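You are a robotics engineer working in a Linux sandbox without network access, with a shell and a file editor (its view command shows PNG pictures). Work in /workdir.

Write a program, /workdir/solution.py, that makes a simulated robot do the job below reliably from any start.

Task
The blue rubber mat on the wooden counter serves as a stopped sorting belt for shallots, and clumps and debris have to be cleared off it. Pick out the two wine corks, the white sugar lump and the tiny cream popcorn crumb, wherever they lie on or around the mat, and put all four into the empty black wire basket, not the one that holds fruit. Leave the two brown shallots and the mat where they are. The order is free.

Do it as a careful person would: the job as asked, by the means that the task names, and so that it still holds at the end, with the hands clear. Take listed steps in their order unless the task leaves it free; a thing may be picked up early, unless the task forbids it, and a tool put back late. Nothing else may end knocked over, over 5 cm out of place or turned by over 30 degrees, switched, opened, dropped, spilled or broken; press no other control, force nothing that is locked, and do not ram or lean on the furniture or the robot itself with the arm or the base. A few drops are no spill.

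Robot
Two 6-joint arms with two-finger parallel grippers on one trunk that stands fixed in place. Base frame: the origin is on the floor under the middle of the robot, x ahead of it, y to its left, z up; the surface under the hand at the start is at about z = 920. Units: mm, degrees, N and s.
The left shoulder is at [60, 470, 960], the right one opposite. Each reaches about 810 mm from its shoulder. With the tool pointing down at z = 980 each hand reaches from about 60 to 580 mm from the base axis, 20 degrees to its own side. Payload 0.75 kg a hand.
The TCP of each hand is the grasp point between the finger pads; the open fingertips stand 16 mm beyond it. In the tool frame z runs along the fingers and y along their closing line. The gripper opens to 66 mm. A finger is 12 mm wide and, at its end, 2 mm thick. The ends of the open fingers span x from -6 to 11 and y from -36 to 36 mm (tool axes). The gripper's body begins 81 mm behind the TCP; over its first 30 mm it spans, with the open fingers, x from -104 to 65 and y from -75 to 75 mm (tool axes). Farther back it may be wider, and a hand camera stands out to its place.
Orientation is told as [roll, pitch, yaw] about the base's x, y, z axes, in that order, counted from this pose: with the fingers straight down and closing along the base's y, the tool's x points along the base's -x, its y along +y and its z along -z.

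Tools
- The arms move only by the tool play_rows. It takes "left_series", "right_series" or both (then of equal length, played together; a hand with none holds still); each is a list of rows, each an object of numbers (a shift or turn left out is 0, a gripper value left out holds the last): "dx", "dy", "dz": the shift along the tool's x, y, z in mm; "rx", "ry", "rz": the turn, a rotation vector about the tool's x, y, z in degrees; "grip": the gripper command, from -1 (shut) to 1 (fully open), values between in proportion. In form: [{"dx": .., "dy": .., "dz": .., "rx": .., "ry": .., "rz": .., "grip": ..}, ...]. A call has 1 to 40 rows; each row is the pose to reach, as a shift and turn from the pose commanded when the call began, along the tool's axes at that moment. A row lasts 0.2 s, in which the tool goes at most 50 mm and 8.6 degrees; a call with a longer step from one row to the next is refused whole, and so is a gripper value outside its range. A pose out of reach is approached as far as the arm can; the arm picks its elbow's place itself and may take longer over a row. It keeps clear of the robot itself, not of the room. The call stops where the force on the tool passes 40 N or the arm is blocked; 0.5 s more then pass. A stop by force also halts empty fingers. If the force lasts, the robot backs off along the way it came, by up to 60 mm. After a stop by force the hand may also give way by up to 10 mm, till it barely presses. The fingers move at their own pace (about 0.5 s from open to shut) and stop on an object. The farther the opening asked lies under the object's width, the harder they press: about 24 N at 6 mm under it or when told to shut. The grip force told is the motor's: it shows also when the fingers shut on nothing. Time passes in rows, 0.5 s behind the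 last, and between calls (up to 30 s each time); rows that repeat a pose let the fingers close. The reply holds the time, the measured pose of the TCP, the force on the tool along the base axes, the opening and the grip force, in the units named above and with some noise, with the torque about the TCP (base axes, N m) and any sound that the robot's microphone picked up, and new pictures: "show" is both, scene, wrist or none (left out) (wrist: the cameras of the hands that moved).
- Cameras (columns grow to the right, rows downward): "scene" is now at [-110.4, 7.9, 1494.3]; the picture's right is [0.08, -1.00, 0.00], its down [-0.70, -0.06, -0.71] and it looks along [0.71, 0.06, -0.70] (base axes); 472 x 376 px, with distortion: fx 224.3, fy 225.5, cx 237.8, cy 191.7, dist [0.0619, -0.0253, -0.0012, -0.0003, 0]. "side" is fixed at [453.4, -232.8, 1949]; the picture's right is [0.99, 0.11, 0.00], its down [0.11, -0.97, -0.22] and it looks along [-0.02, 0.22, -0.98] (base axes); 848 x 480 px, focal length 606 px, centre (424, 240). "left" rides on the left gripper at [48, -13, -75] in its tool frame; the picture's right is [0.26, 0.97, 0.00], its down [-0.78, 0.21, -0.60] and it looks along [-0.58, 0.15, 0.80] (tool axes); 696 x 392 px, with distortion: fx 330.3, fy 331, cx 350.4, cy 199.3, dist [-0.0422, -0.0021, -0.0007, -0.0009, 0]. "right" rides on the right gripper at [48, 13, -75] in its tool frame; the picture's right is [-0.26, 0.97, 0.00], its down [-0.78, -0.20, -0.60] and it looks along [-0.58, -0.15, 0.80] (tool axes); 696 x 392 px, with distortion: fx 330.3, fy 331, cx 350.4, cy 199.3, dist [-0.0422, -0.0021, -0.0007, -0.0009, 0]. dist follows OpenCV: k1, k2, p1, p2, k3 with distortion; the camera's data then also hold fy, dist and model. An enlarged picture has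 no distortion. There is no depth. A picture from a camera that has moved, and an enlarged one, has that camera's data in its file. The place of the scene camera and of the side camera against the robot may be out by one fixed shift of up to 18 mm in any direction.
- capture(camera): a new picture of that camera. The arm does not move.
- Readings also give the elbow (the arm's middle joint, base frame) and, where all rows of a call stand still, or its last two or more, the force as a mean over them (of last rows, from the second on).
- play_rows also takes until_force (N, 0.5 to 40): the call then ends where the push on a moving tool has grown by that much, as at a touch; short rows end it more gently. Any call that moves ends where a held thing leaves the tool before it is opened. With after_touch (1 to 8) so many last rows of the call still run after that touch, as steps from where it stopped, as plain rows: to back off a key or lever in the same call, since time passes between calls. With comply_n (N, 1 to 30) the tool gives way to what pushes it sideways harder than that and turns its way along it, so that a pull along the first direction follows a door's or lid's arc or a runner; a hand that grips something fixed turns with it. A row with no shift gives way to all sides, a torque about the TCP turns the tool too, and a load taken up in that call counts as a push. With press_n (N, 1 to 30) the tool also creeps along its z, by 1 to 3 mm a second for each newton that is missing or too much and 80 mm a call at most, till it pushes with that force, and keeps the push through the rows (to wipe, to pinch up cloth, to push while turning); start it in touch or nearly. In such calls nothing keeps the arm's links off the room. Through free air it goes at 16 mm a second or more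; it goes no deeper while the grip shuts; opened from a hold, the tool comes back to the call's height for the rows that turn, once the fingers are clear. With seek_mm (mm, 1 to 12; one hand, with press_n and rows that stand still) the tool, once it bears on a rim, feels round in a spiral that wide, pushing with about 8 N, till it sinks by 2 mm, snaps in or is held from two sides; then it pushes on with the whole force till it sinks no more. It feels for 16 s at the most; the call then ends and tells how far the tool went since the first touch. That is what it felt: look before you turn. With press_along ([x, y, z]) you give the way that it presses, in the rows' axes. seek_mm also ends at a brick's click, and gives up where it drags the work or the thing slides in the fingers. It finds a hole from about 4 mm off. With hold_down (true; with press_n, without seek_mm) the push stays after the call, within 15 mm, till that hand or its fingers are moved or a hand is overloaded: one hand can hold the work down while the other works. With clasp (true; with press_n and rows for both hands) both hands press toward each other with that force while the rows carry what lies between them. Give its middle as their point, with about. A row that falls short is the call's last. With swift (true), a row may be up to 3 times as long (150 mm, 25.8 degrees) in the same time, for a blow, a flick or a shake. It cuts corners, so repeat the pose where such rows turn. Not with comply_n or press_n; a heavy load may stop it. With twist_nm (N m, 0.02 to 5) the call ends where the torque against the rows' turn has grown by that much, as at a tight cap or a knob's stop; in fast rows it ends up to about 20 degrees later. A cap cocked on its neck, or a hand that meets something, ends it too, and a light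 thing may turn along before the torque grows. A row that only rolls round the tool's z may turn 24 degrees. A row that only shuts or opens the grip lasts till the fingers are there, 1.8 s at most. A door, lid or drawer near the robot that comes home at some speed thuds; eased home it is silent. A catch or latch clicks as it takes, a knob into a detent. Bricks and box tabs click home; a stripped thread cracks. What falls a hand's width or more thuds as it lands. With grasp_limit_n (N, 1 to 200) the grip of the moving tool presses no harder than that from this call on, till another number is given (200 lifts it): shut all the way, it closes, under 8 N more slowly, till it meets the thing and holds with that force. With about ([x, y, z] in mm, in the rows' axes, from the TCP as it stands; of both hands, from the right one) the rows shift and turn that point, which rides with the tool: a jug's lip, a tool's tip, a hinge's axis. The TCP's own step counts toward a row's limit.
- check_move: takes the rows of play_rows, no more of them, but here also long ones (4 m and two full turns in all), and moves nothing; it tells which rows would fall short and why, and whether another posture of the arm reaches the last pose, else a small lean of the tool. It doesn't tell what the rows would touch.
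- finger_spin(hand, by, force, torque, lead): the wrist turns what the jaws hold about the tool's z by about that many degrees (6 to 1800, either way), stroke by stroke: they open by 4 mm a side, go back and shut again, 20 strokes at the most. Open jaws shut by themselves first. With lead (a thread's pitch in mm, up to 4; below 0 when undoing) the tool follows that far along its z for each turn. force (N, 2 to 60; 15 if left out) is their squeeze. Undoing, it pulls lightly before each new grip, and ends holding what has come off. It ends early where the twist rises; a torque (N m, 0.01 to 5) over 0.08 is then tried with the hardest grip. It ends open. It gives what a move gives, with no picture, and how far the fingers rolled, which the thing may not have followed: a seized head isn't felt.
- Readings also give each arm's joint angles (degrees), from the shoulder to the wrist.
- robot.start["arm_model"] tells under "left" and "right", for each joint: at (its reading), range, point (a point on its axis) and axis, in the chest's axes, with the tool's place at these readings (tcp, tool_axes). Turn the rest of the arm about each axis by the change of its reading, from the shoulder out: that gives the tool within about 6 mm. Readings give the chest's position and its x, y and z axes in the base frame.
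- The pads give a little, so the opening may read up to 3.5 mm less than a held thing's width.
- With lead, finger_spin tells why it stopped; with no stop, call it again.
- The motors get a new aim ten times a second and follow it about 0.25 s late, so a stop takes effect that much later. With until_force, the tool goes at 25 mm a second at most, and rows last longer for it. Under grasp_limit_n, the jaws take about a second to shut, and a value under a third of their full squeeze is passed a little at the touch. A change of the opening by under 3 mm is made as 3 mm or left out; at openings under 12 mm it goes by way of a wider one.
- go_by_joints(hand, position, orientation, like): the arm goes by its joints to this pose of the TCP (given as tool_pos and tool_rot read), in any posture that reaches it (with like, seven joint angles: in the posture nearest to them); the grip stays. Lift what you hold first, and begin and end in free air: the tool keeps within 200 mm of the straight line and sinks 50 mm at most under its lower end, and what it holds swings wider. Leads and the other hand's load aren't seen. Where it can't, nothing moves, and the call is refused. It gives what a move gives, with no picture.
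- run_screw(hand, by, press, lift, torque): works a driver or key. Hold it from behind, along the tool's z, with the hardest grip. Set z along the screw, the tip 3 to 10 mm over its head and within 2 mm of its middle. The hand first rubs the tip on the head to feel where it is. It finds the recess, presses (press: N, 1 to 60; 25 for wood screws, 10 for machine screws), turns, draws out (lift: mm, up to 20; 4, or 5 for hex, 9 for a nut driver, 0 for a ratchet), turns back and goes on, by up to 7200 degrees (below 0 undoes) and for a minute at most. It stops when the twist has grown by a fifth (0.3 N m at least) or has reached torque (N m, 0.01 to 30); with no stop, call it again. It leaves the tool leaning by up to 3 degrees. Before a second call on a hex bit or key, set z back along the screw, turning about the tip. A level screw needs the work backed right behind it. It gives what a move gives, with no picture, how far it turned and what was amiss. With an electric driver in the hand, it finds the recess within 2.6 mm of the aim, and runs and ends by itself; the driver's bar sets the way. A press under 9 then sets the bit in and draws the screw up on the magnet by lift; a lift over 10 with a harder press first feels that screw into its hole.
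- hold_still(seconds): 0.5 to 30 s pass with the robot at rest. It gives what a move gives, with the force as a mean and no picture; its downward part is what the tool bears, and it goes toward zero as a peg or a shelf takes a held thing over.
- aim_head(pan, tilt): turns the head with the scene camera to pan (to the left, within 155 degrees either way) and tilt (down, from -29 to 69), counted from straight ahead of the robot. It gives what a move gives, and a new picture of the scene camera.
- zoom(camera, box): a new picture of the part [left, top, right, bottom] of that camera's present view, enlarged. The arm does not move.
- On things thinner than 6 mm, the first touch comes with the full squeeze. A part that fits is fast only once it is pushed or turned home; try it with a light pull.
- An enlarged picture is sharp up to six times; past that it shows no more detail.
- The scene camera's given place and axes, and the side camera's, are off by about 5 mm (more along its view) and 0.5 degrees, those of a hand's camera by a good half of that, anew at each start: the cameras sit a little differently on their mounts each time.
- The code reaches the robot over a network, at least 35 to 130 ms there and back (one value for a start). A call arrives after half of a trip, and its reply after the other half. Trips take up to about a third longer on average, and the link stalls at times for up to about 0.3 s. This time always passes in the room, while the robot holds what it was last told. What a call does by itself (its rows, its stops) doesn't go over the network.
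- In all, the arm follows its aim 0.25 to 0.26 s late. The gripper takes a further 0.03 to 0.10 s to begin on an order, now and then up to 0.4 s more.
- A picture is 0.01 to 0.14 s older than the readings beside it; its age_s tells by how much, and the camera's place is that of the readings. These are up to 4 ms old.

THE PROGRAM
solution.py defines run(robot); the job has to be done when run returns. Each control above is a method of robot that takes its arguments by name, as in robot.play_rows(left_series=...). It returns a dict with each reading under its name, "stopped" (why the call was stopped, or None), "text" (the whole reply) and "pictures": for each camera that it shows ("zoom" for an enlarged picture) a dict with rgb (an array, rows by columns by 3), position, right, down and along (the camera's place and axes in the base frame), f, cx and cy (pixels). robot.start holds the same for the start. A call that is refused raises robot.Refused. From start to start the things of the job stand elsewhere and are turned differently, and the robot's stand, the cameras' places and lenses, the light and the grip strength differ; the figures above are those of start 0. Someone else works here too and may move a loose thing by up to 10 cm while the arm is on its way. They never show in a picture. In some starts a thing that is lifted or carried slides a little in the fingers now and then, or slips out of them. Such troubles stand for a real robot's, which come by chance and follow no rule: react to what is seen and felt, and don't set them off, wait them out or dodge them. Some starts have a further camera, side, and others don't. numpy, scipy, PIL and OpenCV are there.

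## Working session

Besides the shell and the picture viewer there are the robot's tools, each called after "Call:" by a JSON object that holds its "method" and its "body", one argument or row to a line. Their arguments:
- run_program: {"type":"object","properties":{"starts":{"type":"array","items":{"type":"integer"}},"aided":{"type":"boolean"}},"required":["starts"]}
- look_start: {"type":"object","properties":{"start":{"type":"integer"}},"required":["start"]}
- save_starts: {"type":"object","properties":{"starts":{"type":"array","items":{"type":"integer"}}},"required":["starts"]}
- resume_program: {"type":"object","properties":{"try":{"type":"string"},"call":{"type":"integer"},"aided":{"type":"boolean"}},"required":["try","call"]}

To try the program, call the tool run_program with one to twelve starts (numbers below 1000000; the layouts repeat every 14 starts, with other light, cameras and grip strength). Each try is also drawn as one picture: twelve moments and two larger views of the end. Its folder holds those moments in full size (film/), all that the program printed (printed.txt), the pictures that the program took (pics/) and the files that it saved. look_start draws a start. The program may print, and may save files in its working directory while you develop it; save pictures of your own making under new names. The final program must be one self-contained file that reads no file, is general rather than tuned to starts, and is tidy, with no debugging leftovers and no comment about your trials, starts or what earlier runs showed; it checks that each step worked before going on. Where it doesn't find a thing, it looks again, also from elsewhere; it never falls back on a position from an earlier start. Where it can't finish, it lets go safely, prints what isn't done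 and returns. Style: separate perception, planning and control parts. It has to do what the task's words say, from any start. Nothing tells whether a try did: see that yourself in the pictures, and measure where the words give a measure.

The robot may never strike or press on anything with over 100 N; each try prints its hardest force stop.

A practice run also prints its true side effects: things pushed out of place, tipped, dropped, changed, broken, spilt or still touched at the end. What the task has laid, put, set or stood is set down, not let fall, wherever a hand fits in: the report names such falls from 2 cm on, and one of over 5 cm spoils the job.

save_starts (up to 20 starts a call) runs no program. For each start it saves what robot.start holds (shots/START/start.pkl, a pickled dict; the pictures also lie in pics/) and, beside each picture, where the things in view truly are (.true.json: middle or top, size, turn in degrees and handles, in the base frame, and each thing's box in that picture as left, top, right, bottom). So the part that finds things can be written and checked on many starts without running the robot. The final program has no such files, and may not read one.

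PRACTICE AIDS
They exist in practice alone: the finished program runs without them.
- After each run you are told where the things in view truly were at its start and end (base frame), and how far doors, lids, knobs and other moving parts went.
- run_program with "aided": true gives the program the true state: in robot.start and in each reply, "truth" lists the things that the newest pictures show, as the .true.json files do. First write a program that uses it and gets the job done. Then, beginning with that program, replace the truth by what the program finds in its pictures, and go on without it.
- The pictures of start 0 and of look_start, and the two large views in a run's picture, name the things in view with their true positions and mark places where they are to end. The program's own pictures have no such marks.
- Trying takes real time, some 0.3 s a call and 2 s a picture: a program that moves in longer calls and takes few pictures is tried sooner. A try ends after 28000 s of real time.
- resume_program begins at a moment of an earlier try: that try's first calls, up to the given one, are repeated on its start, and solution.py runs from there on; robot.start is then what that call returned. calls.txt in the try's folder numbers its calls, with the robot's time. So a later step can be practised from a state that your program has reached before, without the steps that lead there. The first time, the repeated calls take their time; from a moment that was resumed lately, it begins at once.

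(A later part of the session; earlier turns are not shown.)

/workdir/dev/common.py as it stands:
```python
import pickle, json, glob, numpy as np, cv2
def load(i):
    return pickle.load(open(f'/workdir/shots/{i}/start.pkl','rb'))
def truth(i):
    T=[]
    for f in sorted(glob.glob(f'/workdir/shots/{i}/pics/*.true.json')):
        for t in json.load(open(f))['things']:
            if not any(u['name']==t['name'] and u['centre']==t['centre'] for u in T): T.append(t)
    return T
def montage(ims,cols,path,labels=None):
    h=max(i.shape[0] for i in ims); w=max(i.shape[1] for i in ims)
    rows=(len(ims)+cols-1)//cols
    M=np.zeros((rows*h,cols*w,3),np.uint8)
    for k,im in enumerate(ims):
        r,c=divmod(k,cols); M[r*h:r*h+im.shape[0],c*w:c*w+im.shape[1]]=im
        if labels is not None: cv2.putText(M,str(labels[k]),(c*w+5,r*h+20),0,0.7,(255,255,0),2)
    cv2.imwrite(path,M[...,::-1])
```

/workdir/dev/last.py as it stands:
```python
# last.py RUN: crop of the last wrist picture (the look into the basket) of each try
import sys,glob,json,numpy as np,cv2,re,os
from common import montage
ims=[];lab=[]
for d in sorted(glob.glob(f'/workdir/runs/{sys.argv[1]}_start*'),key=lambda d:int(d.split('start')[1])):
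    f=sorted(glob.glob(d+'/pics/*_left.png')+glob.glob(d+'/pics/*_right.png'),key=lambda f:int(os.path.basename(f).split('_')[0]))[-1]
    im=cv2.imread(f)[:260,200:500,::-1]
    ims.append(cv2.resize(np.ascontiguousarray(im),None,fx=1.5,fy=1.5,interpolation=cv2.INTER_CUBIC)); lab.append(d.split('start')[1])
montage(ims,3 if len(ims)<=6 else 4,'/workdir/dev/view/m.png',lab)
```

View /workdir/dev/view/m.png

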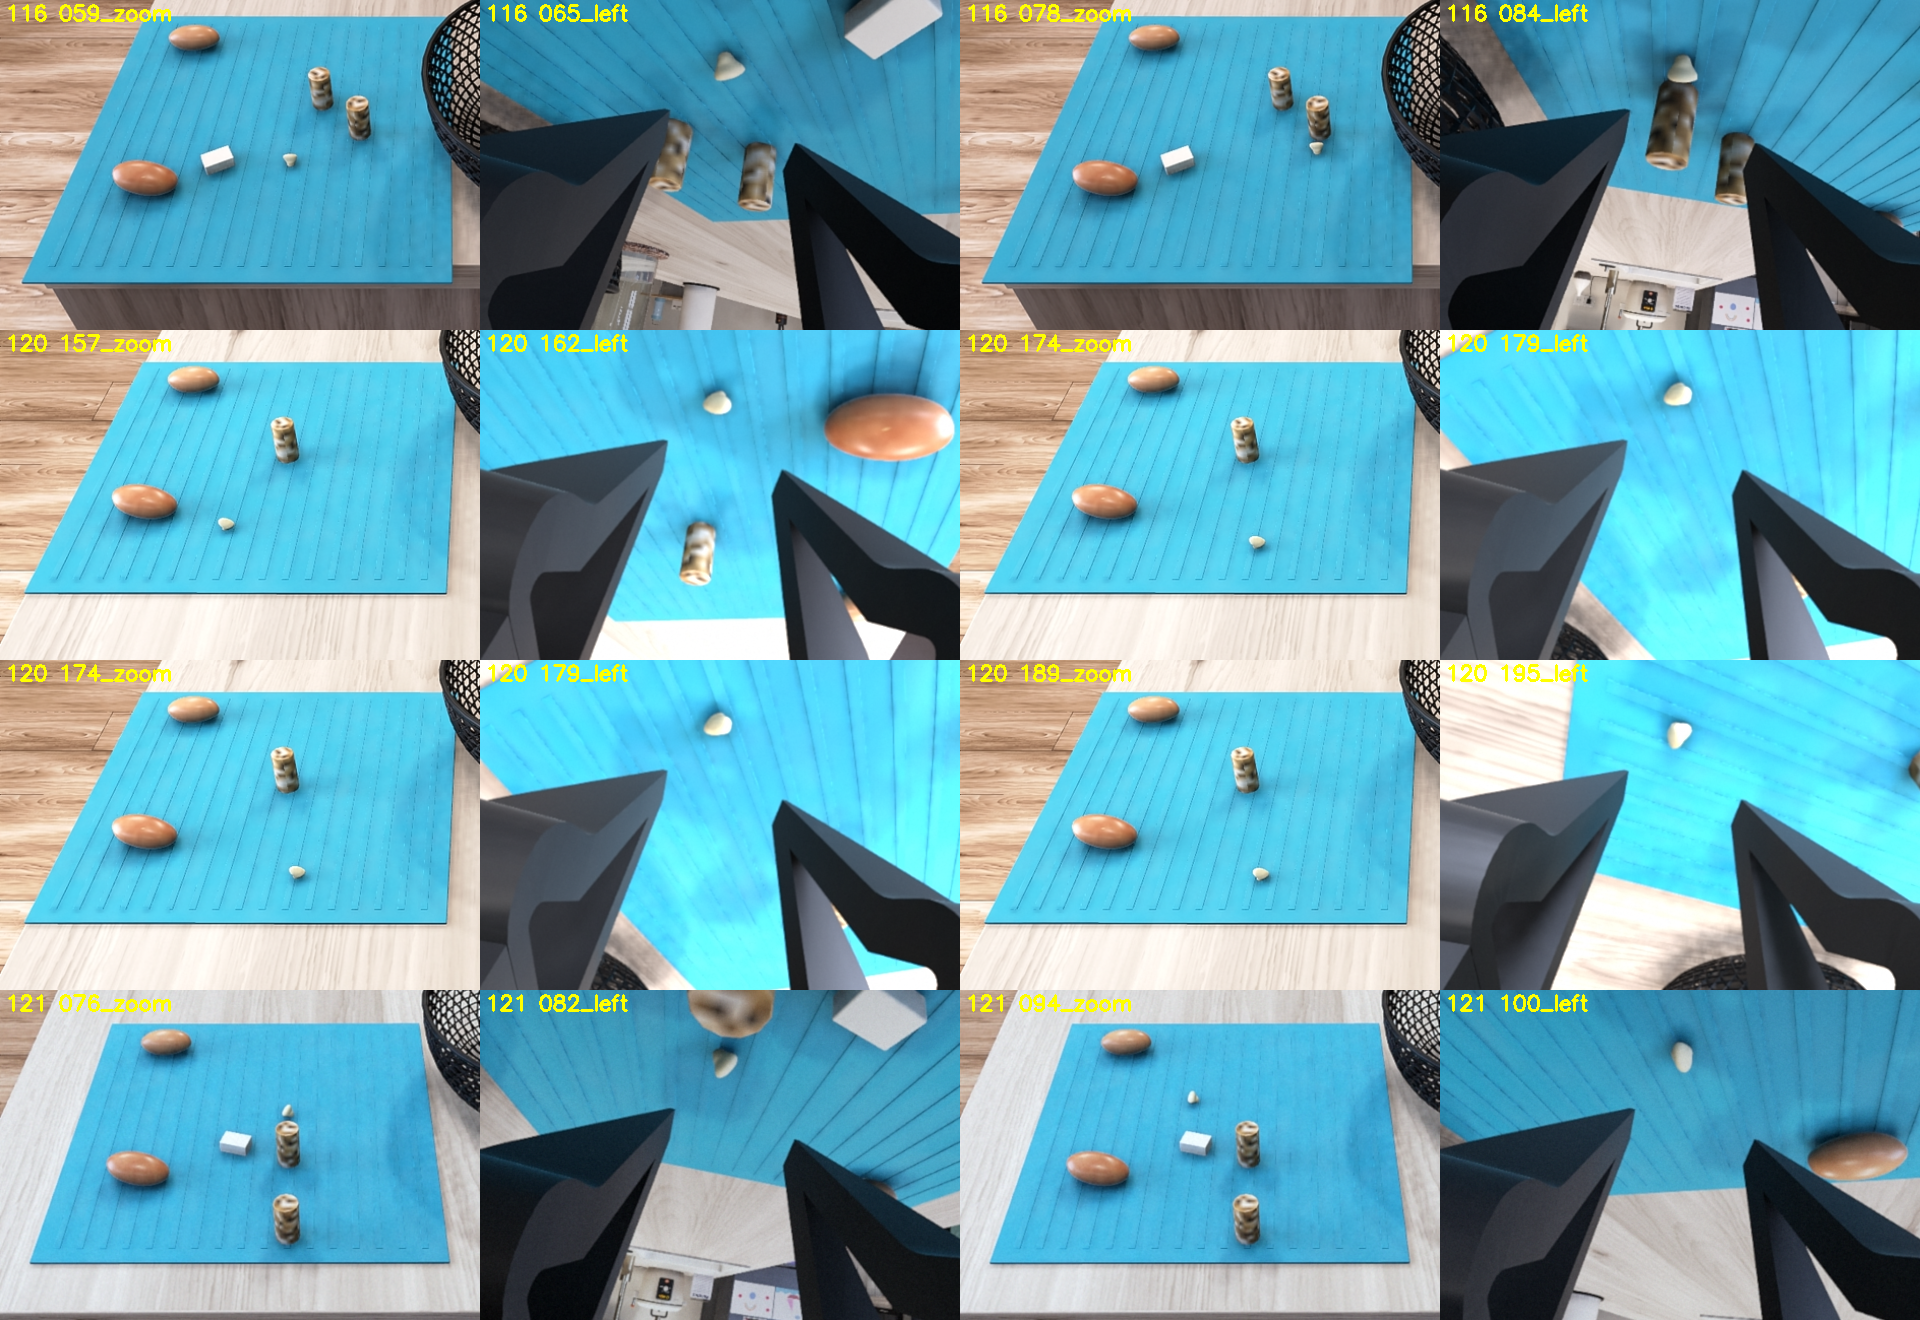

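Call:
{"method": "run_program", "body": {
  "starts": [124,125,128,131,134,138,139,141,143,147,150,156]
}}

```text
start 124: the program ran to its end; ended at 462 s after 267 calls; force stops 0; side effects: none; picture: runs/026_start124/film.png
truly, at the start (base frame, mm): wine cork middle [364.0, 114.0, 944.0], turned -58.0 degrees; mesh basket middle [560.0, -111.0, 973.0], turned -90.0 degrees; wine cork middle [667.0, 181.0, 944.0], turned 138.0 degrees; popcorn crumb middle [389.0, 171.0, 928.0], turned 92.0 degrees; sugar lump middle [514.0, 97.0, 929.0], turned -42.0 degrees; shallot middle [421.0, 296.0, 937.0], turned -90.0 degrees; apple middle [561.0, -407.0, 956.0], turned -95.0 degrees; drying mat middle [500.0, 194.0, 921.0], turned -90.0 degrees; fruit basket middle [610.0, -416.0, 988.0], turned -90.0 degrees; apple middle [602.0, -472.0, 957.0], turned -87.0 degrees; apple middle [619.0, -365.0, 959.0], turned -72.0 degrees; orange middle [664.0, -424.0, 961.0], turned -91.0 degrees; shallot middle [624.0, 300.0, 936.0], turned -90.0 degrees
truly, at the end (base frame, mm): wine cork middle [554.0, -141.0, 945.0], turned -102.0 degrees; mesh basket middle [560.0, -111.0, 973.0], turned -90.0 degrees; wine cork middle [526.0, -91.0, 945.0], turned 103.0 degrees; sugar lump middle [565.0, -83.0, 930.0], turned -55.0 degrees; shallot middle [421.0, 296.0, 937.0], turned -90.0 degrees; apple middle [561.0, -407.0, 956.0], turned -95.0 degrees; fruit basket middle [610.0, -416.0, 988.0], turned -90.0 degrees; apple middle [602.0, -472.0, 957.0], turned -87.0 degrees; apple middle [619.0, -365.0, 959.0], turned -72.0 degrees; drying mat middle [500.0, 194.0, 921.0], turned -90.0 degrees
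Setback: no sure hold of the sugar lump, with the fingers 0 mm apart.
Setback: no sure hold of the popcorn crumb, with the fingers 14 mm apart.
Setback: no sure hold of the popcorn crumb, with the fingers 14 mm apart.
Done: both corks, the sugar lump and the popcorn crumb are in the basket.

start 125: the program ran to its end; ended at 424 s after 236 calls; force stops 0; side effects: none; picture: runs/026_start125/film.png
truly, at the start (base frame, mm): wine cork middle [406.0, 230.0, 944.0], turned 94.0 degrees; mesh basket middle [534.0, -59.0, 973.0], turned -179.0 degrees; wine cork middle [562.0, 316.0, 944.0], turned 111.0 degrees; popcorn crumb middle [512.0, 299.0, 928.0], turned 108.0 degrees; sugar lump middle [551.0, 132.0, 929.0], turned -115.0 degrees; shallot middle [471.0, 331.0, 937.0], turned -90.0 degrees; apple middle [611.0, -372.0, 956.0], turned -95.0 degrees; drying mat middle [550.0, 229.0, 921.0], turned -90.0 degrees; apple middle [652.0, -437.0, 957.0], turned -87.0 degrees; fruit basket middle [660.0, -381.0, 988.0], turned -90.0 degrees; apple middle [669.0, -330.0, 959.0], turned -72.0 degrees
truly, at the end (base frame, mm): wine cork middle [537.0, -90.0, 945.0], turned 79.0 degrees; mesh basket middle [534.0, -59.0, 973.0], turned -179.0 degrees; wine cork middle [499.0, -51.0, 945.0], turned 126.0 degrees; sugar lump middle [566.0, -55.0, 930.0], turned -131.0 degrees; shallot middle [471.0, 331.0, 937.0], turned -90.0 degrees; apple middle [611.0, -372.0, 956.0], turned -95.0 degrees; apple middle [652.0, -437.0, 957.0], turned -87.0 degrees
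truly, parts that move: peninsula cabinet top drawer slides from 0 (shut) to 434 (open) mm: 0 at the start, 0 to 0 on the way, 0 at the end
Setback: no sure hold of the popcorn crumb, with the fingers 14 mm apart.
Done: both corks, the sugar lump and the popcorn crumb are in the basket.

start 128: the program ran to its end; ended at 394 s after 219 calls; force stops 0; side effects: none; picture: runs/026_start128/film.png
truly, at the start (base frame, mm): wine cork middle [462.0, 19.0, 944.0], turned -151.0 degrees; mesh basket middle [695.0, -166.0, 973.0], turned -93.0 degrees; wine cork middle [568.0, 128.0, 944.0], turned 25.0 degrees; popcorn crumb middle [463.0, 173.0, 928.0], turned 152.0 degrees; sugar lump middle [666.0, 183.0, 929.0], turned 115.0 degrees; shallot middle [546.0, 227.0, 937.0], turned -90.0 degrees; apple middle [686.0, -476.0, 956.0], turned -95.0 degrees; drying mat middle [625.0, 125.0, 921.0], turned -90.0 degrees
truly, at the end (base frame, mm): wine cork middle [705.0, -121.0, 947.0], turned -161.0 degrees; mesh basket middle [695.0, -166.0, 973.0], turned -93.0 degrees; wine cork middle [706.0, -205.0, 935.0], turned -92.0 degrees; sugar lump middle [719.0, -175.0, 930.0], turned 103.0 degrees; shallot middle [546.0, 227.0, 937.0], turned -90.0 degrees
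Done: both corks, the sugar lump and the popcorn crumb are in the basket.

start 131: the program ran to its end; ended at 433 s after 247 calls; force stops 0; side effects: none; picture: runs/026_start131/film.png
truly, at the start (base frame, mm): wine cork middle [485.0, 278.0, 944.0], turned -133.0 degrees; mesh basket middle [602.0, -30.0, 973.0], turned -90.0 degrees; wine cork middle [618.0, 129.0, 944.0], turned -7.0 degrees; popcorn crumb middle [573.0, 224.0, 928.0], turned -141.0 degrees; sugar lump middle [574.0, 134.0, 929.0], turned -104.0 degrees; shallot middle [463.0, 377.0, 937.0], turned -90.0 degrees; drying mat middle [542.0, 275.0, 921.0], turned -90.0 degrees; apple middle [603.0, -326.0, 956.0], turned -95.0 degrees; apple middle [644.0, -391.0, 957.0], turned -87.0 degrees; fruit basket middle [652.0, -335.0, 988.0], turned -90.0 degrees
truly, at the end (base frame, mm): wine cork middle [597.0, 16.0, 947.0], turned -167.0 degrees; mesh basket middle [602.0, -30.0, 973.0], turned -90.0 degrees; wine cork middle [640.0, -57.0, 947.0], turned -37.0 degrees; popcorn crumb middle [609.0, 4.0, 929.0], turned 141.0 degrees; sugar lump middle [623.0, -31.0, 930.0], turned -160.0 degrees; shallot middle [463.0, 377.0, 937.0], turned -90.0 degrees; drying mat middle [542.0, 275.0, 921.0], turned -90.0 degrees; apple middle [603.0, -326.0, 956.0], turned -95.0 degrees; apple middle [644.0, -391.0, 957.0], turned -87.0 degrees
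truly, parts that move: peninsula cabinet top drawer slides from 0 (shut) to 434 (open) mm: 0 at the start, 0 to 0 on the way, 0 at the end
Done: both corks, the sugar lump and the popcorn crumb are in the basket.

start 134: the program ran to its end; ended at 605 s after 341 calls; force stops 0; side effects: none; picture: runs/026_start134/film.png
truly, at the start (base frame, mm): wine cork middle [428.0, 76.0, 944.0], turned -148.0 degrees; mesh basket middle [655.0, -80.0, 973.0], turned -90.0 degrees; wine cork middle [600.0, 210.0, 944.0], turned 41.0 degrees; popcorn crumb middle [496.0, 248.0, 928.0], turned -78.0 degrees; sugar lump middle [678.0, 117.0, 929.0], turned 11.0 degrees; shallot middle [516.0, 327.0, 937.0], turned -90.0 degrees; drying mat middle [595.0, 225.0, 921.0], turned -90.0 degrees; apple middle [656.0, -376.0, 956.0], turned -95.0 degrees; apple middle [697.0, -441.0, 957.0], turned -87.0 degrees; fruit basket middle [705.0, -385.0, 988.0], turned -90.0 degrees
truly, at the end (base frame, mm): wine cork middle [690.0, -86.0, 945.0], turned -179.0 degrees; mesh basket middle [655.0, -80.0, 973.0], turned -90.0 degrees; wine cork middle [652.0, -31.0, 945.0], turned 23.0 degrees; popcorn crumb middle [666.0, -80.0, 929.0], turned -168.0 degrees; sugar lump middle [663.0, -52.0, 930.0], turned -37.0 degrees; shallot middle [516.0, 327.0, 937.0], turned -90.0 degrees
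truly, parts that move: peninsula cabinet top drawer slides from 0 (shut) to 434 (open) mm: 0 at the start, 0 to 0 on the way, 0 at the end
Setback: the left arm was stopped in row 4 (left hand): the held thing left the tool; the commanded pose is now the measured one.
Setback: the sugar lump is not where it was.
Setback: no sure hold of the popcorn crumb, with the fingers 14 mm apart.
Setback: no sure hold of the popcorn crumb, with the fingers 15 mm apart.
Done: both corks, the sugar lump and the popcorn crumb are in the basket.

start 138: the program ran to its end; ended at 444 s after 252 calls; force stops 0; side effects: none; picture: runs/026_start138/film.png
truly, at the start (base frame, mm): wine cork middle [364.0, 114.0, 944.0], turned -58.0 degrees; mesh basket middle [560.0, -111.0, 973.0], turned -90.0 degrees; wine cork middle [667.0, 181.0, 944.0], turned 138.0 degrees; popcorn crumb middle [389.0, 171.0, 928.0], turned 92.0 degrees; sugar lump middle [514.0, 97.0, 929.0], turned -42.0 degrees; shallot middle [421.0, 296.0, 937.0], turned -90.0 degrees; apple middle [561.0, -407.0, 956.0], turned -95.0 degrees; drying mat middle [500.0, 194.0, 921.0], turned -90.0 degrees; fruit basket middle [610.0, -416.0, 988.0], turned -90.0 degrees; apple middle [602.0, -472.0, 957.0], turned -87.0 degrees; apple middle [619.0, -365.0, 959.0], turned -72.0 degrees; orange middle [664.0, -424.0, 961.0], turned -91.0 degrees; shallot middle [624.0, 300.0, 936.0], turned -90.0 degrees
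truly, at the end (base frame, mm): wine cork middle [538.0, -90.0, 945.0], turned -71.0 degrees; mesh basket middle [560.0, -111.0, 973.0], turned -90.0 degrees; wine cork middle [544.0, -140.0, 945.0], turned 66.0 degrees; popcorn crumb middle [576.0, -132.0, 929.0], turned 128.0 degrees; sugar lump middle [580.0, -89.0, 930.0], turned -141.0 degrees; shallot middle [421.0, 296.0, 937.0], turned -90.0 degrees; apple middle [561.0, -407.0, 956.0], turned -95.0 degrees; fruit basket middle [610.0, -416.0, 988.0], turned -90.0 degrees; apple middle [602.0, -472.0, 957.0], turned -87.0 degrees; apple middle [619.0, -365.0, 959.0], turned -72.0 degrees; drying mat middle [500.0, 194.0, 921.0], turned -90.0 degrees
Setback: no sure hold of the popcorn crumb, with the fingers 14 mm apart.
Setback: no sure hold of the popcorn crumb, with the fingers 14 mm apart.
Done: both corks, the sugar lump and the popcorn crumb are in the basket.

start 139: the program ran to its end; ended at 404 s after 236 calls; force stops 1, the hardest at 40 N; side effects: none; picture: runs/026_start139/film.png
truly, at the start (base frame, mm): wine cork middle [406.0, 230.0, 944.0], turned 94.0 degrees; mesh basket middle [534.0, -59.0, 973.0], turned -179.0 degrees; wine cork middle [562.0, 316.0, 944.0], turned 111.0 degrees; popcorn crumb middle [512.0, 299.0, 928.0], turned 108.0 degrees; sugar lump middle [551.0, 132.0, 929.0], turned -115.0 degrees; shallot middle [471.0, 331.0, 937.0], turned -90.0 degrees; apple middle [611.0, -372.0, 956.0], turned -95.0 degrees; drying mat middle [550.0, 229.0, 921.0], turned -90.0 degrees; apple middle [652.0, -437.0, 957.0], turned -87.0 degrees; fruit basket middle [660.0, -381.0, 988.0], turned -90.0 degrees; apple middle [669.0, -330.0, 959.0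], turned -72.0 degrees
truly, at the end (base frame, mm): wine cork middle [505.0, -47.0, 945.0], turned 137.0 degrees; mesh basket middle [534.0, -59.0, 973.0], turned -179.0 degrees; wine cork middle [530.0, -94.0, 945.0], turned 87.0 degrees; popcorn crumb middle [536.0, -22.0, 929.0], turned 42.0 degrees; sugar lump middle [560.0, -65.0, 930.0], turned -131.0 degrees; shallot middle [471.0, 331.0, 937.0], turned -90.0 degrees; apple middle [611.0, -372.0, 956.0], turned -95.0 degrees; apple middle [652.0, -437.0, 957.0], turned -87.0 degrees; fruit basket middle [660.0, -381.0, 988.0], turned -90.0 degrees; drying mat middle [550.0, 229.0, 921.0], turned -90.0 degrees
truly, parts that move: peninsula cabinet top drawer slides from 0 (shut) to 434 (open) mm: 0 at the start, 0 to 0 on the way, 0 at the end
Setback: no sure hold of the popcorn crumb, with the fingers 15 mm apart.
Done: both corks, the sugar lump and the popcorn crumb are in the basket.

start 141: the program ran to its end; ended at 462 s after 261 calls; force stops 0; side effects: none; picture: runs/026_start141/film.png
truly, at the start (base frame, mm): wine cork middle [392.0, 209.0, 944.0], turned 3.0 degrees; mesh basket middle [560.0, -102.0, 973.0], turned -90.0 degrees; wine cork middle [635.0, 243.0, 944.0], turned -170.0 degrees; popcorn crumb middle [379.0, 145.0, 928.0], turned -158.0 degrees; sugar lump middle [535.0, 141.0, 929.0], turned -24.0 degrees; shallot middle [421.0, 305.0, 937.0], turned -90.0 degrees; apple middle [561.0, -398.0, 956.0], turned -95.0 degrees; drying mat middle [500.0, 203.0, 921.0], turned -90.0 degrees; apple middle [602.0, -463.0, 957.0], turned -87.0 degrees; fruit basket middle [610.0, -407.0, 988.0], turned -90.0 degrees; apple middle [619.0, -356.0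, 959.0], turned -72.0 degrees; orange middle [664.0, -415.0, 961.0], turned -91.0 degrees; shallot middle [624.0, 309.0, 936.0], turned -90.0 degrees
truly, at the end (base frame, mm): wine cork middle [525.0, -94.0, 945.0], turned -34.0 degrees; mesh basket middle [560.0, -102.0, 973.0], turned -90.0 degrees; wine cork middle [561.0, -134.0, 945.0], turned 114.0 degrees; sugar lump middle [588.0, -106.0, 930.0], turned -54.0 degrees; shallot middle [421.0, 305.0, 937.0], turned -90.0 degrees; apple middle [561.0, -398.0, 956.0], turned -95.0 degrees; apple middle [602.0, -463.0, 957.0], turned -87.0 degrees; fruit basket middle [610.0, -407.0, 988.0], turned -90.0 degrees; apple middle [619.0, -356.0, 959.0], turned -72.0 degrees; drying mat middle [500.0, 203.0, 921.0], turned -90.0 degrees
Setback: no sure hold of the sugar lump, with the fingers 0 mm apart.
Done: both corks, the sugar lump and the popcorn crumb are in the basket.

start 143: the program ran to its end; ended at 486 s after 266 calls; force stops 0; side effects: none; picture: runs/026_start143/film.png
truly, at the start (base frame, mm): wine cork middle [592.0, 56.0, 944.0], turned -19.0 degrees; mesh basket middle [600.0, -108.0, 973.0], turned -178.0 degrees; wine cork middle [541.0, 195.0, 944.0], turned -65.0 degrees; popcorn crumb middle [487.0, 204.0, 928.0], turned 158.0 degrees; sugar lump middle [534.0, 80.0, 929.0], turned -13.0 degrees; shallot middle [500.0, 277.0, 937.0], turned -90.0 degrees; apple middle [640.0, -426.0, 956.0], turned -95.0 degrees; drying mat middle [579.0, 175.0, 921.0], turned -90.0 degrees; fruit basket middle [689.0, -435.0, 988.0], turned -90.0 degrees; apple middle [681.0, -491.0, 957.0], turned -87.0 degrees
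truly, at the end (base frame, mm): wine cork middle [609.0, -143.0, 945.0], turned -21.0 degrees; mesh basket middle [600.0, -108.0, 973.0], turned -178.0 degrees; wine cork middle [581.0, -96.0, 945.0], turned -75.0 degrees; sugar lump middle [605.0, -75.0, 930.0], turned -42.0 degrees; shallot middle [500.0, 277.0, 937.0], turned -90.0 degrees; apple middle [640.0, -426.0, 956.0], turned -95.0 degrees
truly, parts that move: peninsula cabinet top drawer slides from 0 (shut) to 434 (open) mm: 0 at the start, 0 to 0 on the way, 0 at the end
Setback: no sure hold of the sugar lump, with the fingers 0 mm apart.
Done: both corks, the sugar lump and the popcorn crumb are in the basket.

start 147: the program ran to its end; ended at 431 s after 252 calls; force stops 0; side effects: none; picture: runs/026_start147/film.png
truly, at the start (base frame, mm): wine cork middle [489.0, 131.0, 944.0], turned 27.0 degrees; mesh basket middle [509.0, -112.0, 973.0], turned 173.0 degrees; wine cork middle [542.0, 151.0, 944.0], turned -77.0 degrees; popcorn crumb middle [360.0, 220.0, 928.0], turned -164.0 degrees; sugar lump middle [433.0, 208.0, 929.0], turned 87.0 degrees; shallot middle [383.0, 277.0, 937.0], turned -90.0 degrees; apple middle [523.0, -426.0, 956.0], turned -95.0 degrees; fruit basket middle [572.0, -435.0, 988.0], turned -90.0 degrees; apple middle [564.0, -491.0, 957.0], turned -87.0 degrees; drying mat middle [462.0, 175.0, 921.0], turned -90.0 degrees; apple middle [581.0, -384.0, 959.0], turned -72.0 degrees; orange middle [626.0, -443.0, 961.0], turned -91.0 degrees; shallot middle [586.0, 281.0, 936.0], turned -90.0 degrees
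truly, at the end (base frame, mm): wine cork middle [491.0, -92.0, 945.0], turned 30.0 degrees; mesh basket middle [509.0, -112.0, 973.0], turned 173.0 degrees; wine cork middle [490.0, -147.0, 945.0], turned -101.0 degrees; popcorn crumb middle [523.0, -138.0, 929.0], turned -146.0 degrees; sugar lump middle [532.0, -99.0, 930.0], turned 36.0 degrees; shallot middle [383.0, 277.0, 937.0], turned -90.0 degrees; apple middle [523.0, -426.0, 956.0], turned -95.0 degrees; fruit basket middle [572.0, -435.0, 988.0], turned -90.0 degrees; apple middle [564.0, -491.0, 957.0], turned -87.0 degrees; apple middle [581.0, -384.0, 959.0], turned -72.0 degrees; orange middle [626.0, -443.0, 961.0], turned -91.0 degrees; drying mat middle [462.0, 175.0, 921.0], turned -90.0 degrees; shallot middle [587.0, 281.0, 936.0], turned -90.0 degrees
truly, parts that move: peninsula cabinet top drawer slides from 0 (shut) to 434 (open) mm: 0 at the start, 0 to 0 on the way, 0 at the end
Setback: no sure hold of the sugar lump, with the fingers 0 mm apart.
Setback: no sure hold of the popcorn crumb, with the fingers 15 mm apart.
Done: both corks, the sugar lump and the popcorn crumb are in the basket.

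start 150: the program ran to its end; ended at 350 s after 199 calls; force stops 0; side effects: none; picture: runs/026_start150/film.png
truly, at the start (base frame, mm): wine cork middle [437.0, 69.0, 944.0], turned 123.0 degrees; mesh basket middle [516.0, -180.0, 973.0], turned -90.0 degrees; wine cork middle [575.0, 10.0, 944.0], turned 83.0 degrees; popcorn crumb middle [401.0, 77.0, 928.0], turned 131.0 degrees; sugar lump middle [491.0, 171.0, 929.0], turned 170.0 degrees; apple middle [517.0, -476.0, 956.0], turned -95.0 degrees; fruit basket middle [566.0, -485.0, 988.0], turned -90.0 degrees; apple middle [558.0, -541.0, 957.0], turned -87.0 degrees; shallot middle [377.0, 227.0, 937.0], turned -90.0 degrees; apple middle [575.0, -434.0, 959.0], turned -72.0 degrees; orange middle [620.0, -493.0, 961.0], turned -91.0 degrees; shallot middle [580.0, 231.0, 936.0], turned -90.0 degrees; drying mat middle [456.0, 125.0, 921.0], turned -90.0 degrees
truly, at the end (base frame, mm): wine cork middle [486.0, -204.0, 945.0], turned 55.0 degrees; mesh basket middle [516.0, -180.0, 973.0], turned -90.0 degrees; wine cork middle [535.0, -203.0, 945.0], turned 43.0 degrees; popcorn crumb middle [540.0, -164.0, 929.0], turned 121.0 degrees; sugar lump middle [502.0, -156.0, 930.0], turned 124.0 degrees; apple middle [517.0, -476.0, 956.0], turned -95.0 degrees; shallot middle [377.0, 227.0, 937.0], turned -90.0 degrees; fruit basket middle [566.0, -485.0, 988.0], turned -90.0 degrees; apple middle [558.0, -541.0, 957.0], turned -87.0 degrees; apple middle [575.0, -434.0, 959.0], turned -72.0 degrees; orange middle [620.0, -493.0, 961.0], turned -91.0 degrees
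truly, parts that move: peninsula cabinet top drawer slides from 0 (shut) to 434 (open) mm: 0 at the start, 0 to 0 on the way, 0 at the end
Done: both corks, the sugar lump and the popcorn crumb are in the basket.

start 156: the program ran to its end; ended at 417 s after 238 calls; force stops 0; side effects: none; picture: runs/026_start156/film.png
truly, at the start (base frame, mm): wine cork middle [462.0, 19.0, 944.0], turned -151.0 degrees; mesh basket middle [695.0, -166.0, 973.0], turned -93.0 degrees; wine cork middle [568.0, 128.0, 944.0], turned 25.0 degrees; popcorn crumb middle [463.0, 173.0, 928.0], turned 152.0 degrees; sugar lump middle [666.0, 183.0, 929.0], turned 115.0 degrees; shallot middle [546.0, 227.0, 937.0], turned -90.0 degrees; apple middle [686.0, -476.0, 956.0], turned -95.0 degrees
truly, at the end (base frame, mm): wine cork middle [720.0, -131.0, 945.0], turned -166.0 degrees; mesh basket middle [695.0, -166.0, 973.0], turned -93.0 degrees; wine cork middle [733.0, -195.0, 947.0], turned -12.0 degrees; popcorn crumb middle [716.0, -200.0, 929.0], turned 97.0 degrees; sugar lump middle [720.0, -169.0, 930.0], turned 102.0 degrees; shallot middle [546.0, 227.0, 937.0], turned -90.0 degrees
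truly, parts that move: peninsula cabinet middle drawer slides from 0 (shut) to 434 (open) mm: 0 at the start, 0 to 0 on the way, 0 at the end
Setback: no sure hold of the popcorn crumb, with the fingers 14 mm apart.
Done: both corks, the sugar lump and the popcorn crumb are in the basket.
```

```bash
cd /workdir/dev; python3 last.py 026; cd ..; md5sum solution.py runs/026_start124/solution.py runs/025_start112/solution.py; ls runs/026_start134/pics/*.png | xargs -n1 basename | tr '\n' ' ' | cut -c300-1100
```

```text
8dec0f69e1e4836db3c3a3c9d6c8d7d2  solution.py
8dec0f69e1e4836db3c3a3c9d6c8d7d2  runs/026_start124/solution.py
8dec0f69e1e4836db3c3a3c9d6c8d7d2  runs/025_start112/solution.py
ight.png 057_zoom.png 058_zoom.png 061_zoom.png 064_right.png 073_zoom.png 076_zoom.png 084_zoom.png 086_right.png 088_zoom.png 089_zoom.png 092_zoom.png 095_left.png 109_zoom.png 112_zoom.png 119_zoom.png 120_zoom.png 122_zoom.png 126_right.png 128_zoom.png 129_zoom.png 132_zoom.png 135_left.png 146_zoom.png 149_zoom.png 156_zoom.png 157_zoom.png 159_zoom.png 162_right.png 170_zoom.png 173_zoom.png 184_zoom.png 186_right.png 188_zoom.png 189_zoom.png 191_zoom.png 195_left.png 205_zoom.png 206_zoom.png 208_zoom.png 211_left.png 220_zoom.png 221_zoom.png 223_zoom.png 227_left.png 234_zoom.png 236_zoom.png 243_zoom.png 244_zoom.png 246_zoom.png 250_right.png 257_zoom.png 259_zoom.png 267_zoom.png 269_right.png 271_zoom.png 272_zoom.png 273_zoom.png 274_zoom.png 275_zoom.png 277_zoom.png 278_z
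```

View /workdir/dev/view/m.png

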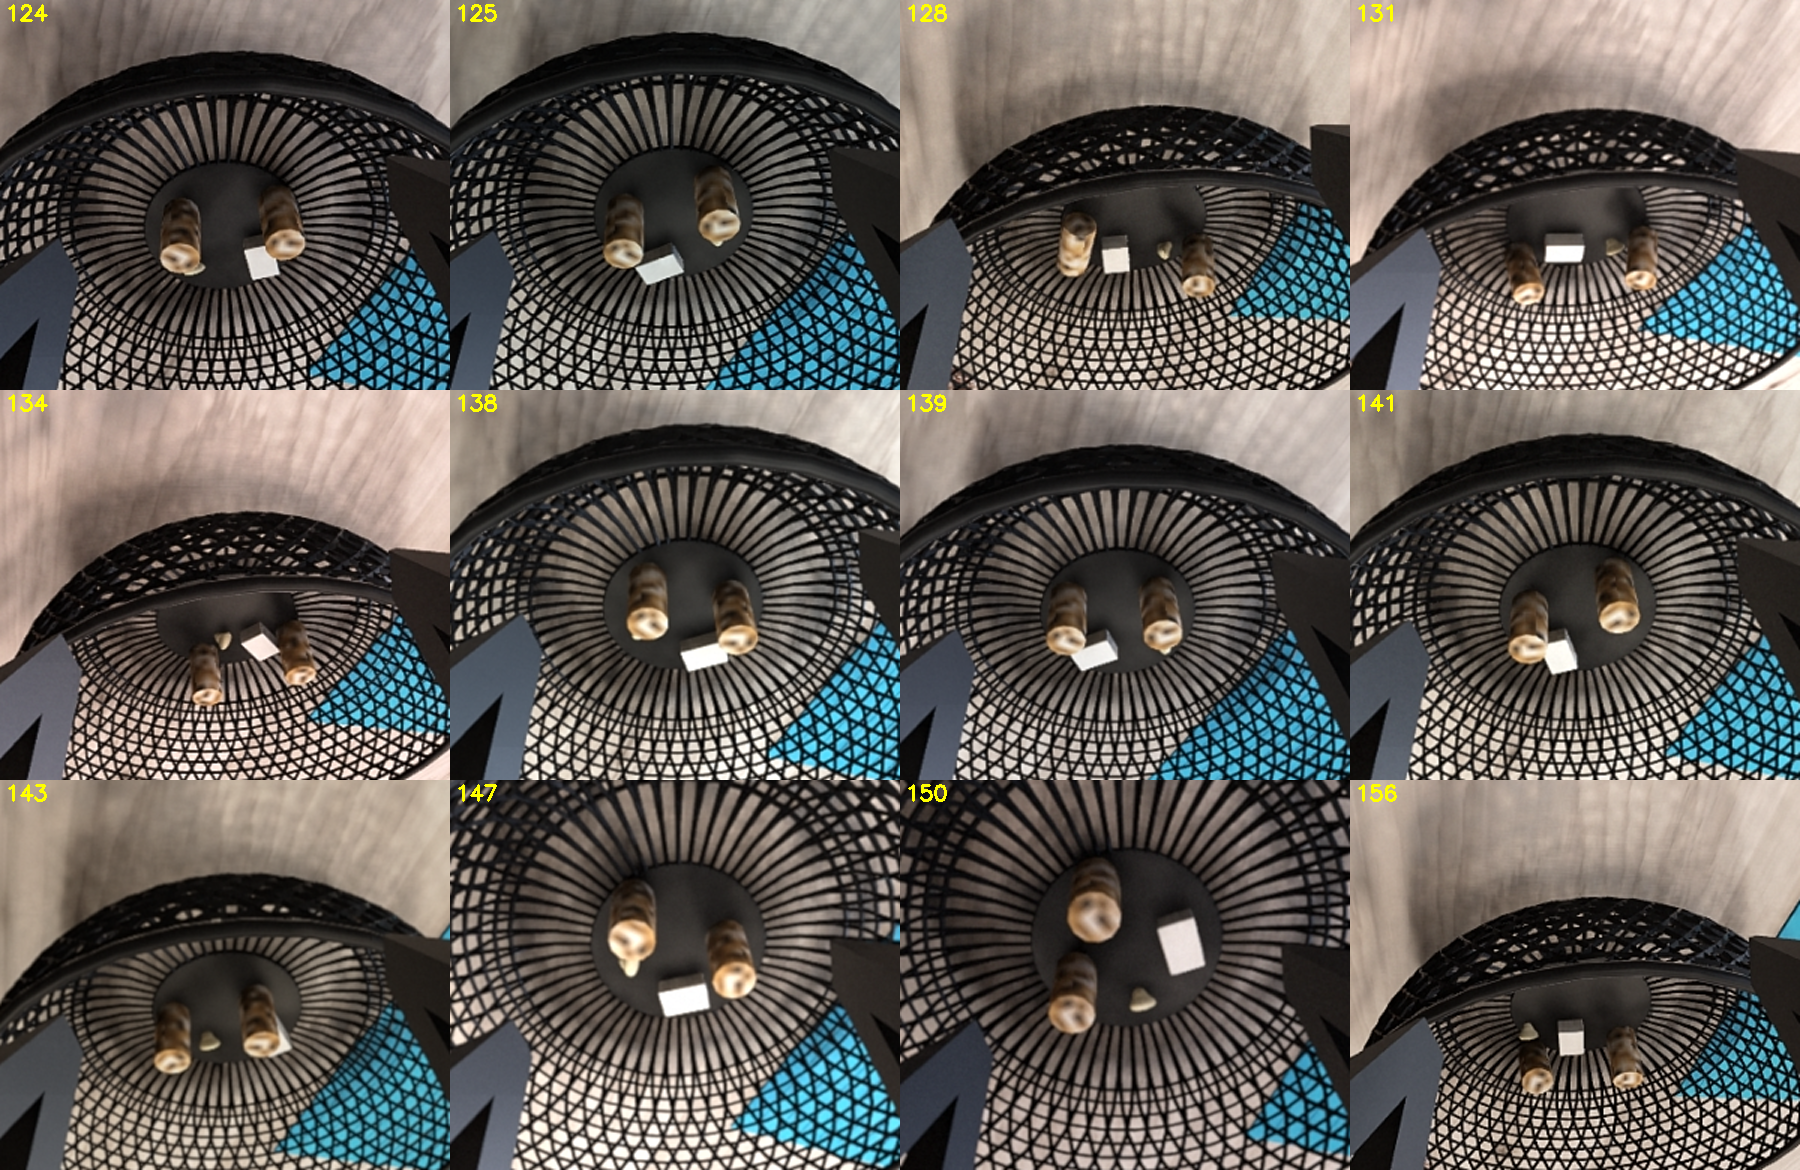

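```bash
cd /workdir; python3 - <<'E'
import glob,os,cv2,numpy as np,sys
sys.path.insert(0,'dev')
from common import montage
ims=[];lab=[]
for s in (124,125,141):
    fs=sorted(glob.glob(f'runs/026_start{s}/pics/*_right.png'),key=lambda f:int(os.path.basename(f).split('_')[0]))[7:]
    keep=[]
    for f in fs:
        im=cv2.imread(f)[:260,200:500,::-1]; c=im[90:190,100:200].astype(int)
        if np.median(c[...,2]-c[...,0])<25: keep.append((f,im))
    for f,im in keep[-4:]:
        ims.append(cv2.resize(np.ascontiguousarray(im),None,fx=1.3,fy=1.3,interpolation=cv2.INTER_CUBIC)); lab.append(f'{s} '+os.path.basename(f))
d='runs/026_start134/pics/'
for f in ('089_zoom','120_zoom','129_zoom','157_zoom'):
    im=cv2.imread(d+f+'.png')[...,::-1]
    im=cv2.resize(np.ascontiguousarray(im),(390,int(390*im.shape[0]/im.shape[1])))[:338]
    o=np.zeros((338,390,3),np.uint8); o[:im.shape[0]]=im; ims.append(o); lab.append('134 '+f)
montage(ims,4,'/workdir/dev/view/m.png',lab)
E
```

```text
(no output)
```

View /workdir/dev/view/m.png

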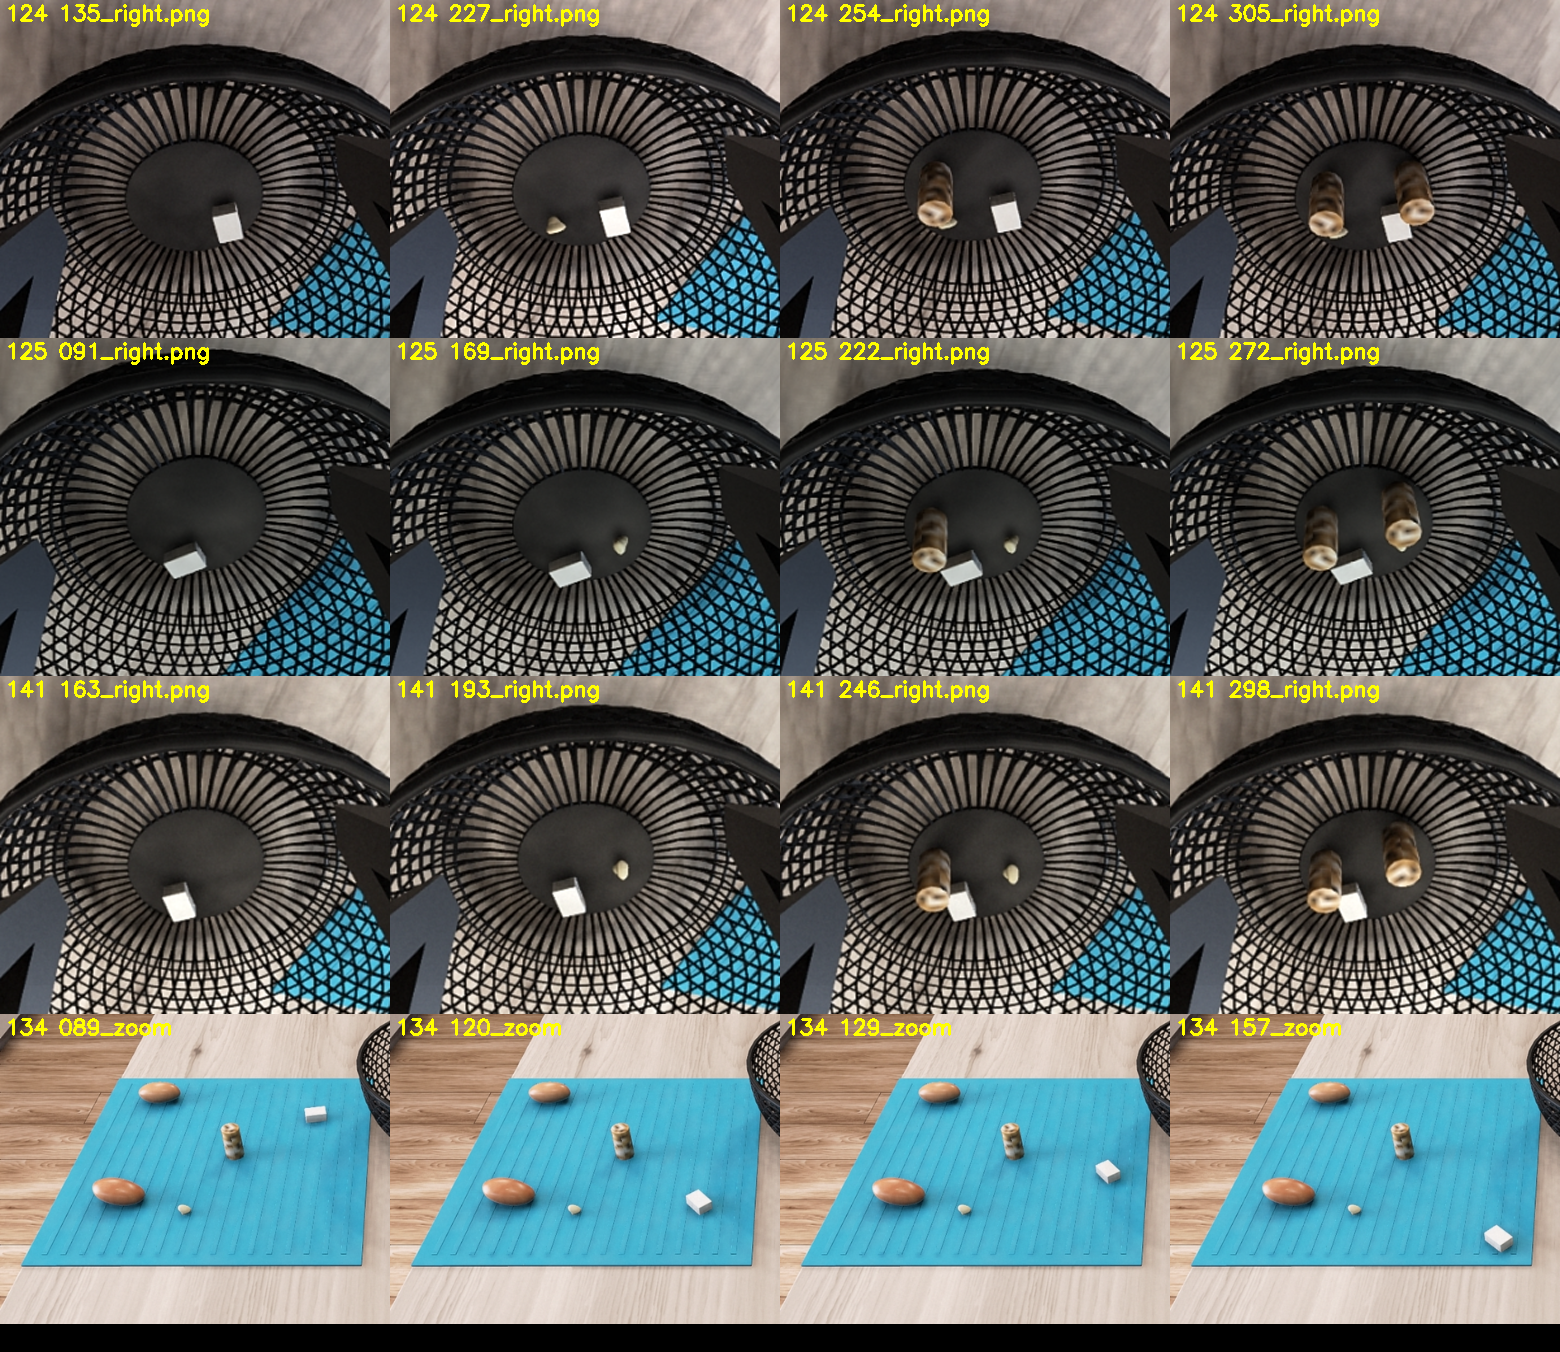

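```bash
cd /workdir; sed -n 74,104p runs/026_start134/calls.txt | tr '\n' ';'; echo; python3 - <<'E'
import glob,os,cv2,numpy as np,sys
sys.path.insert(0,'dev')
from common import montage
d='runs/026_start134/pics/'
ims=[];lab=[]
for f in ('092_zoom','109_zoom','112_zoom','119_zoom'):
    im=cv2.imread(d+f+'.png')[...,::-1]
    im=cv2.resize(np.ascontiguousarray(im),(640,int(640*im.shape[0]/im.shape[1])))[:560]
    o=np.zeros((560,640,3),np.uint8); o[:im.shape[0]]=im; ims.append(o); lab.append('134 '+f)
montage(ims,2,'/workdir/dev/view/m.png',lab)
E
for r in 025 026; do for d in runs/${r}_start*; do echo -n "$(basename $d): "; grep -c "1[45] mm apart" $d/printed.txt | tr '\n' ' '; grep -c " 0 mm apart" $d/printed.txt; done; done | awk '{a+=($2>0); b+=($3>0); c+=$2; d+=$3} END {print "tries with wide hold",a,"with empty grip",b,"events",c,d}'
```

```text
74 131.8 s play_rows;75 131.9 s zoom;76 134.4 s play_rows;77 135.5 s hold_still;78 135.6 s capture;79 136.8 s play_rows;80 139.6 s play_rows;81 140.9 s play_rows;82 142.1 s play_rows;83 143.3 s play_rows;84 144.7 s play_rows;85 146.1 s play_rows;86 148.8 s play_rows;87 150.6 s play_rows;88 152.2 s hold_still;89 155.3 s play_rows;90 155.3 s zoom;91 157.1 s play_rows;92 157.1 s zoom;93 159.4 s play_rows;94 160.8 s play_rows;95 162.2 s play_rows;96 164.5 s play_rows;97 168.7 s play_rows;98 168.8 s zoom;99 169.1 s zoom;100 176.2 s play_rows;101 176.3 s zoom;102 178.8 s play_rows;103 180.0 s hold_still;104 180.0 s capture;
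tries with wide hold 13 with empty grip 9 events 18 10
```

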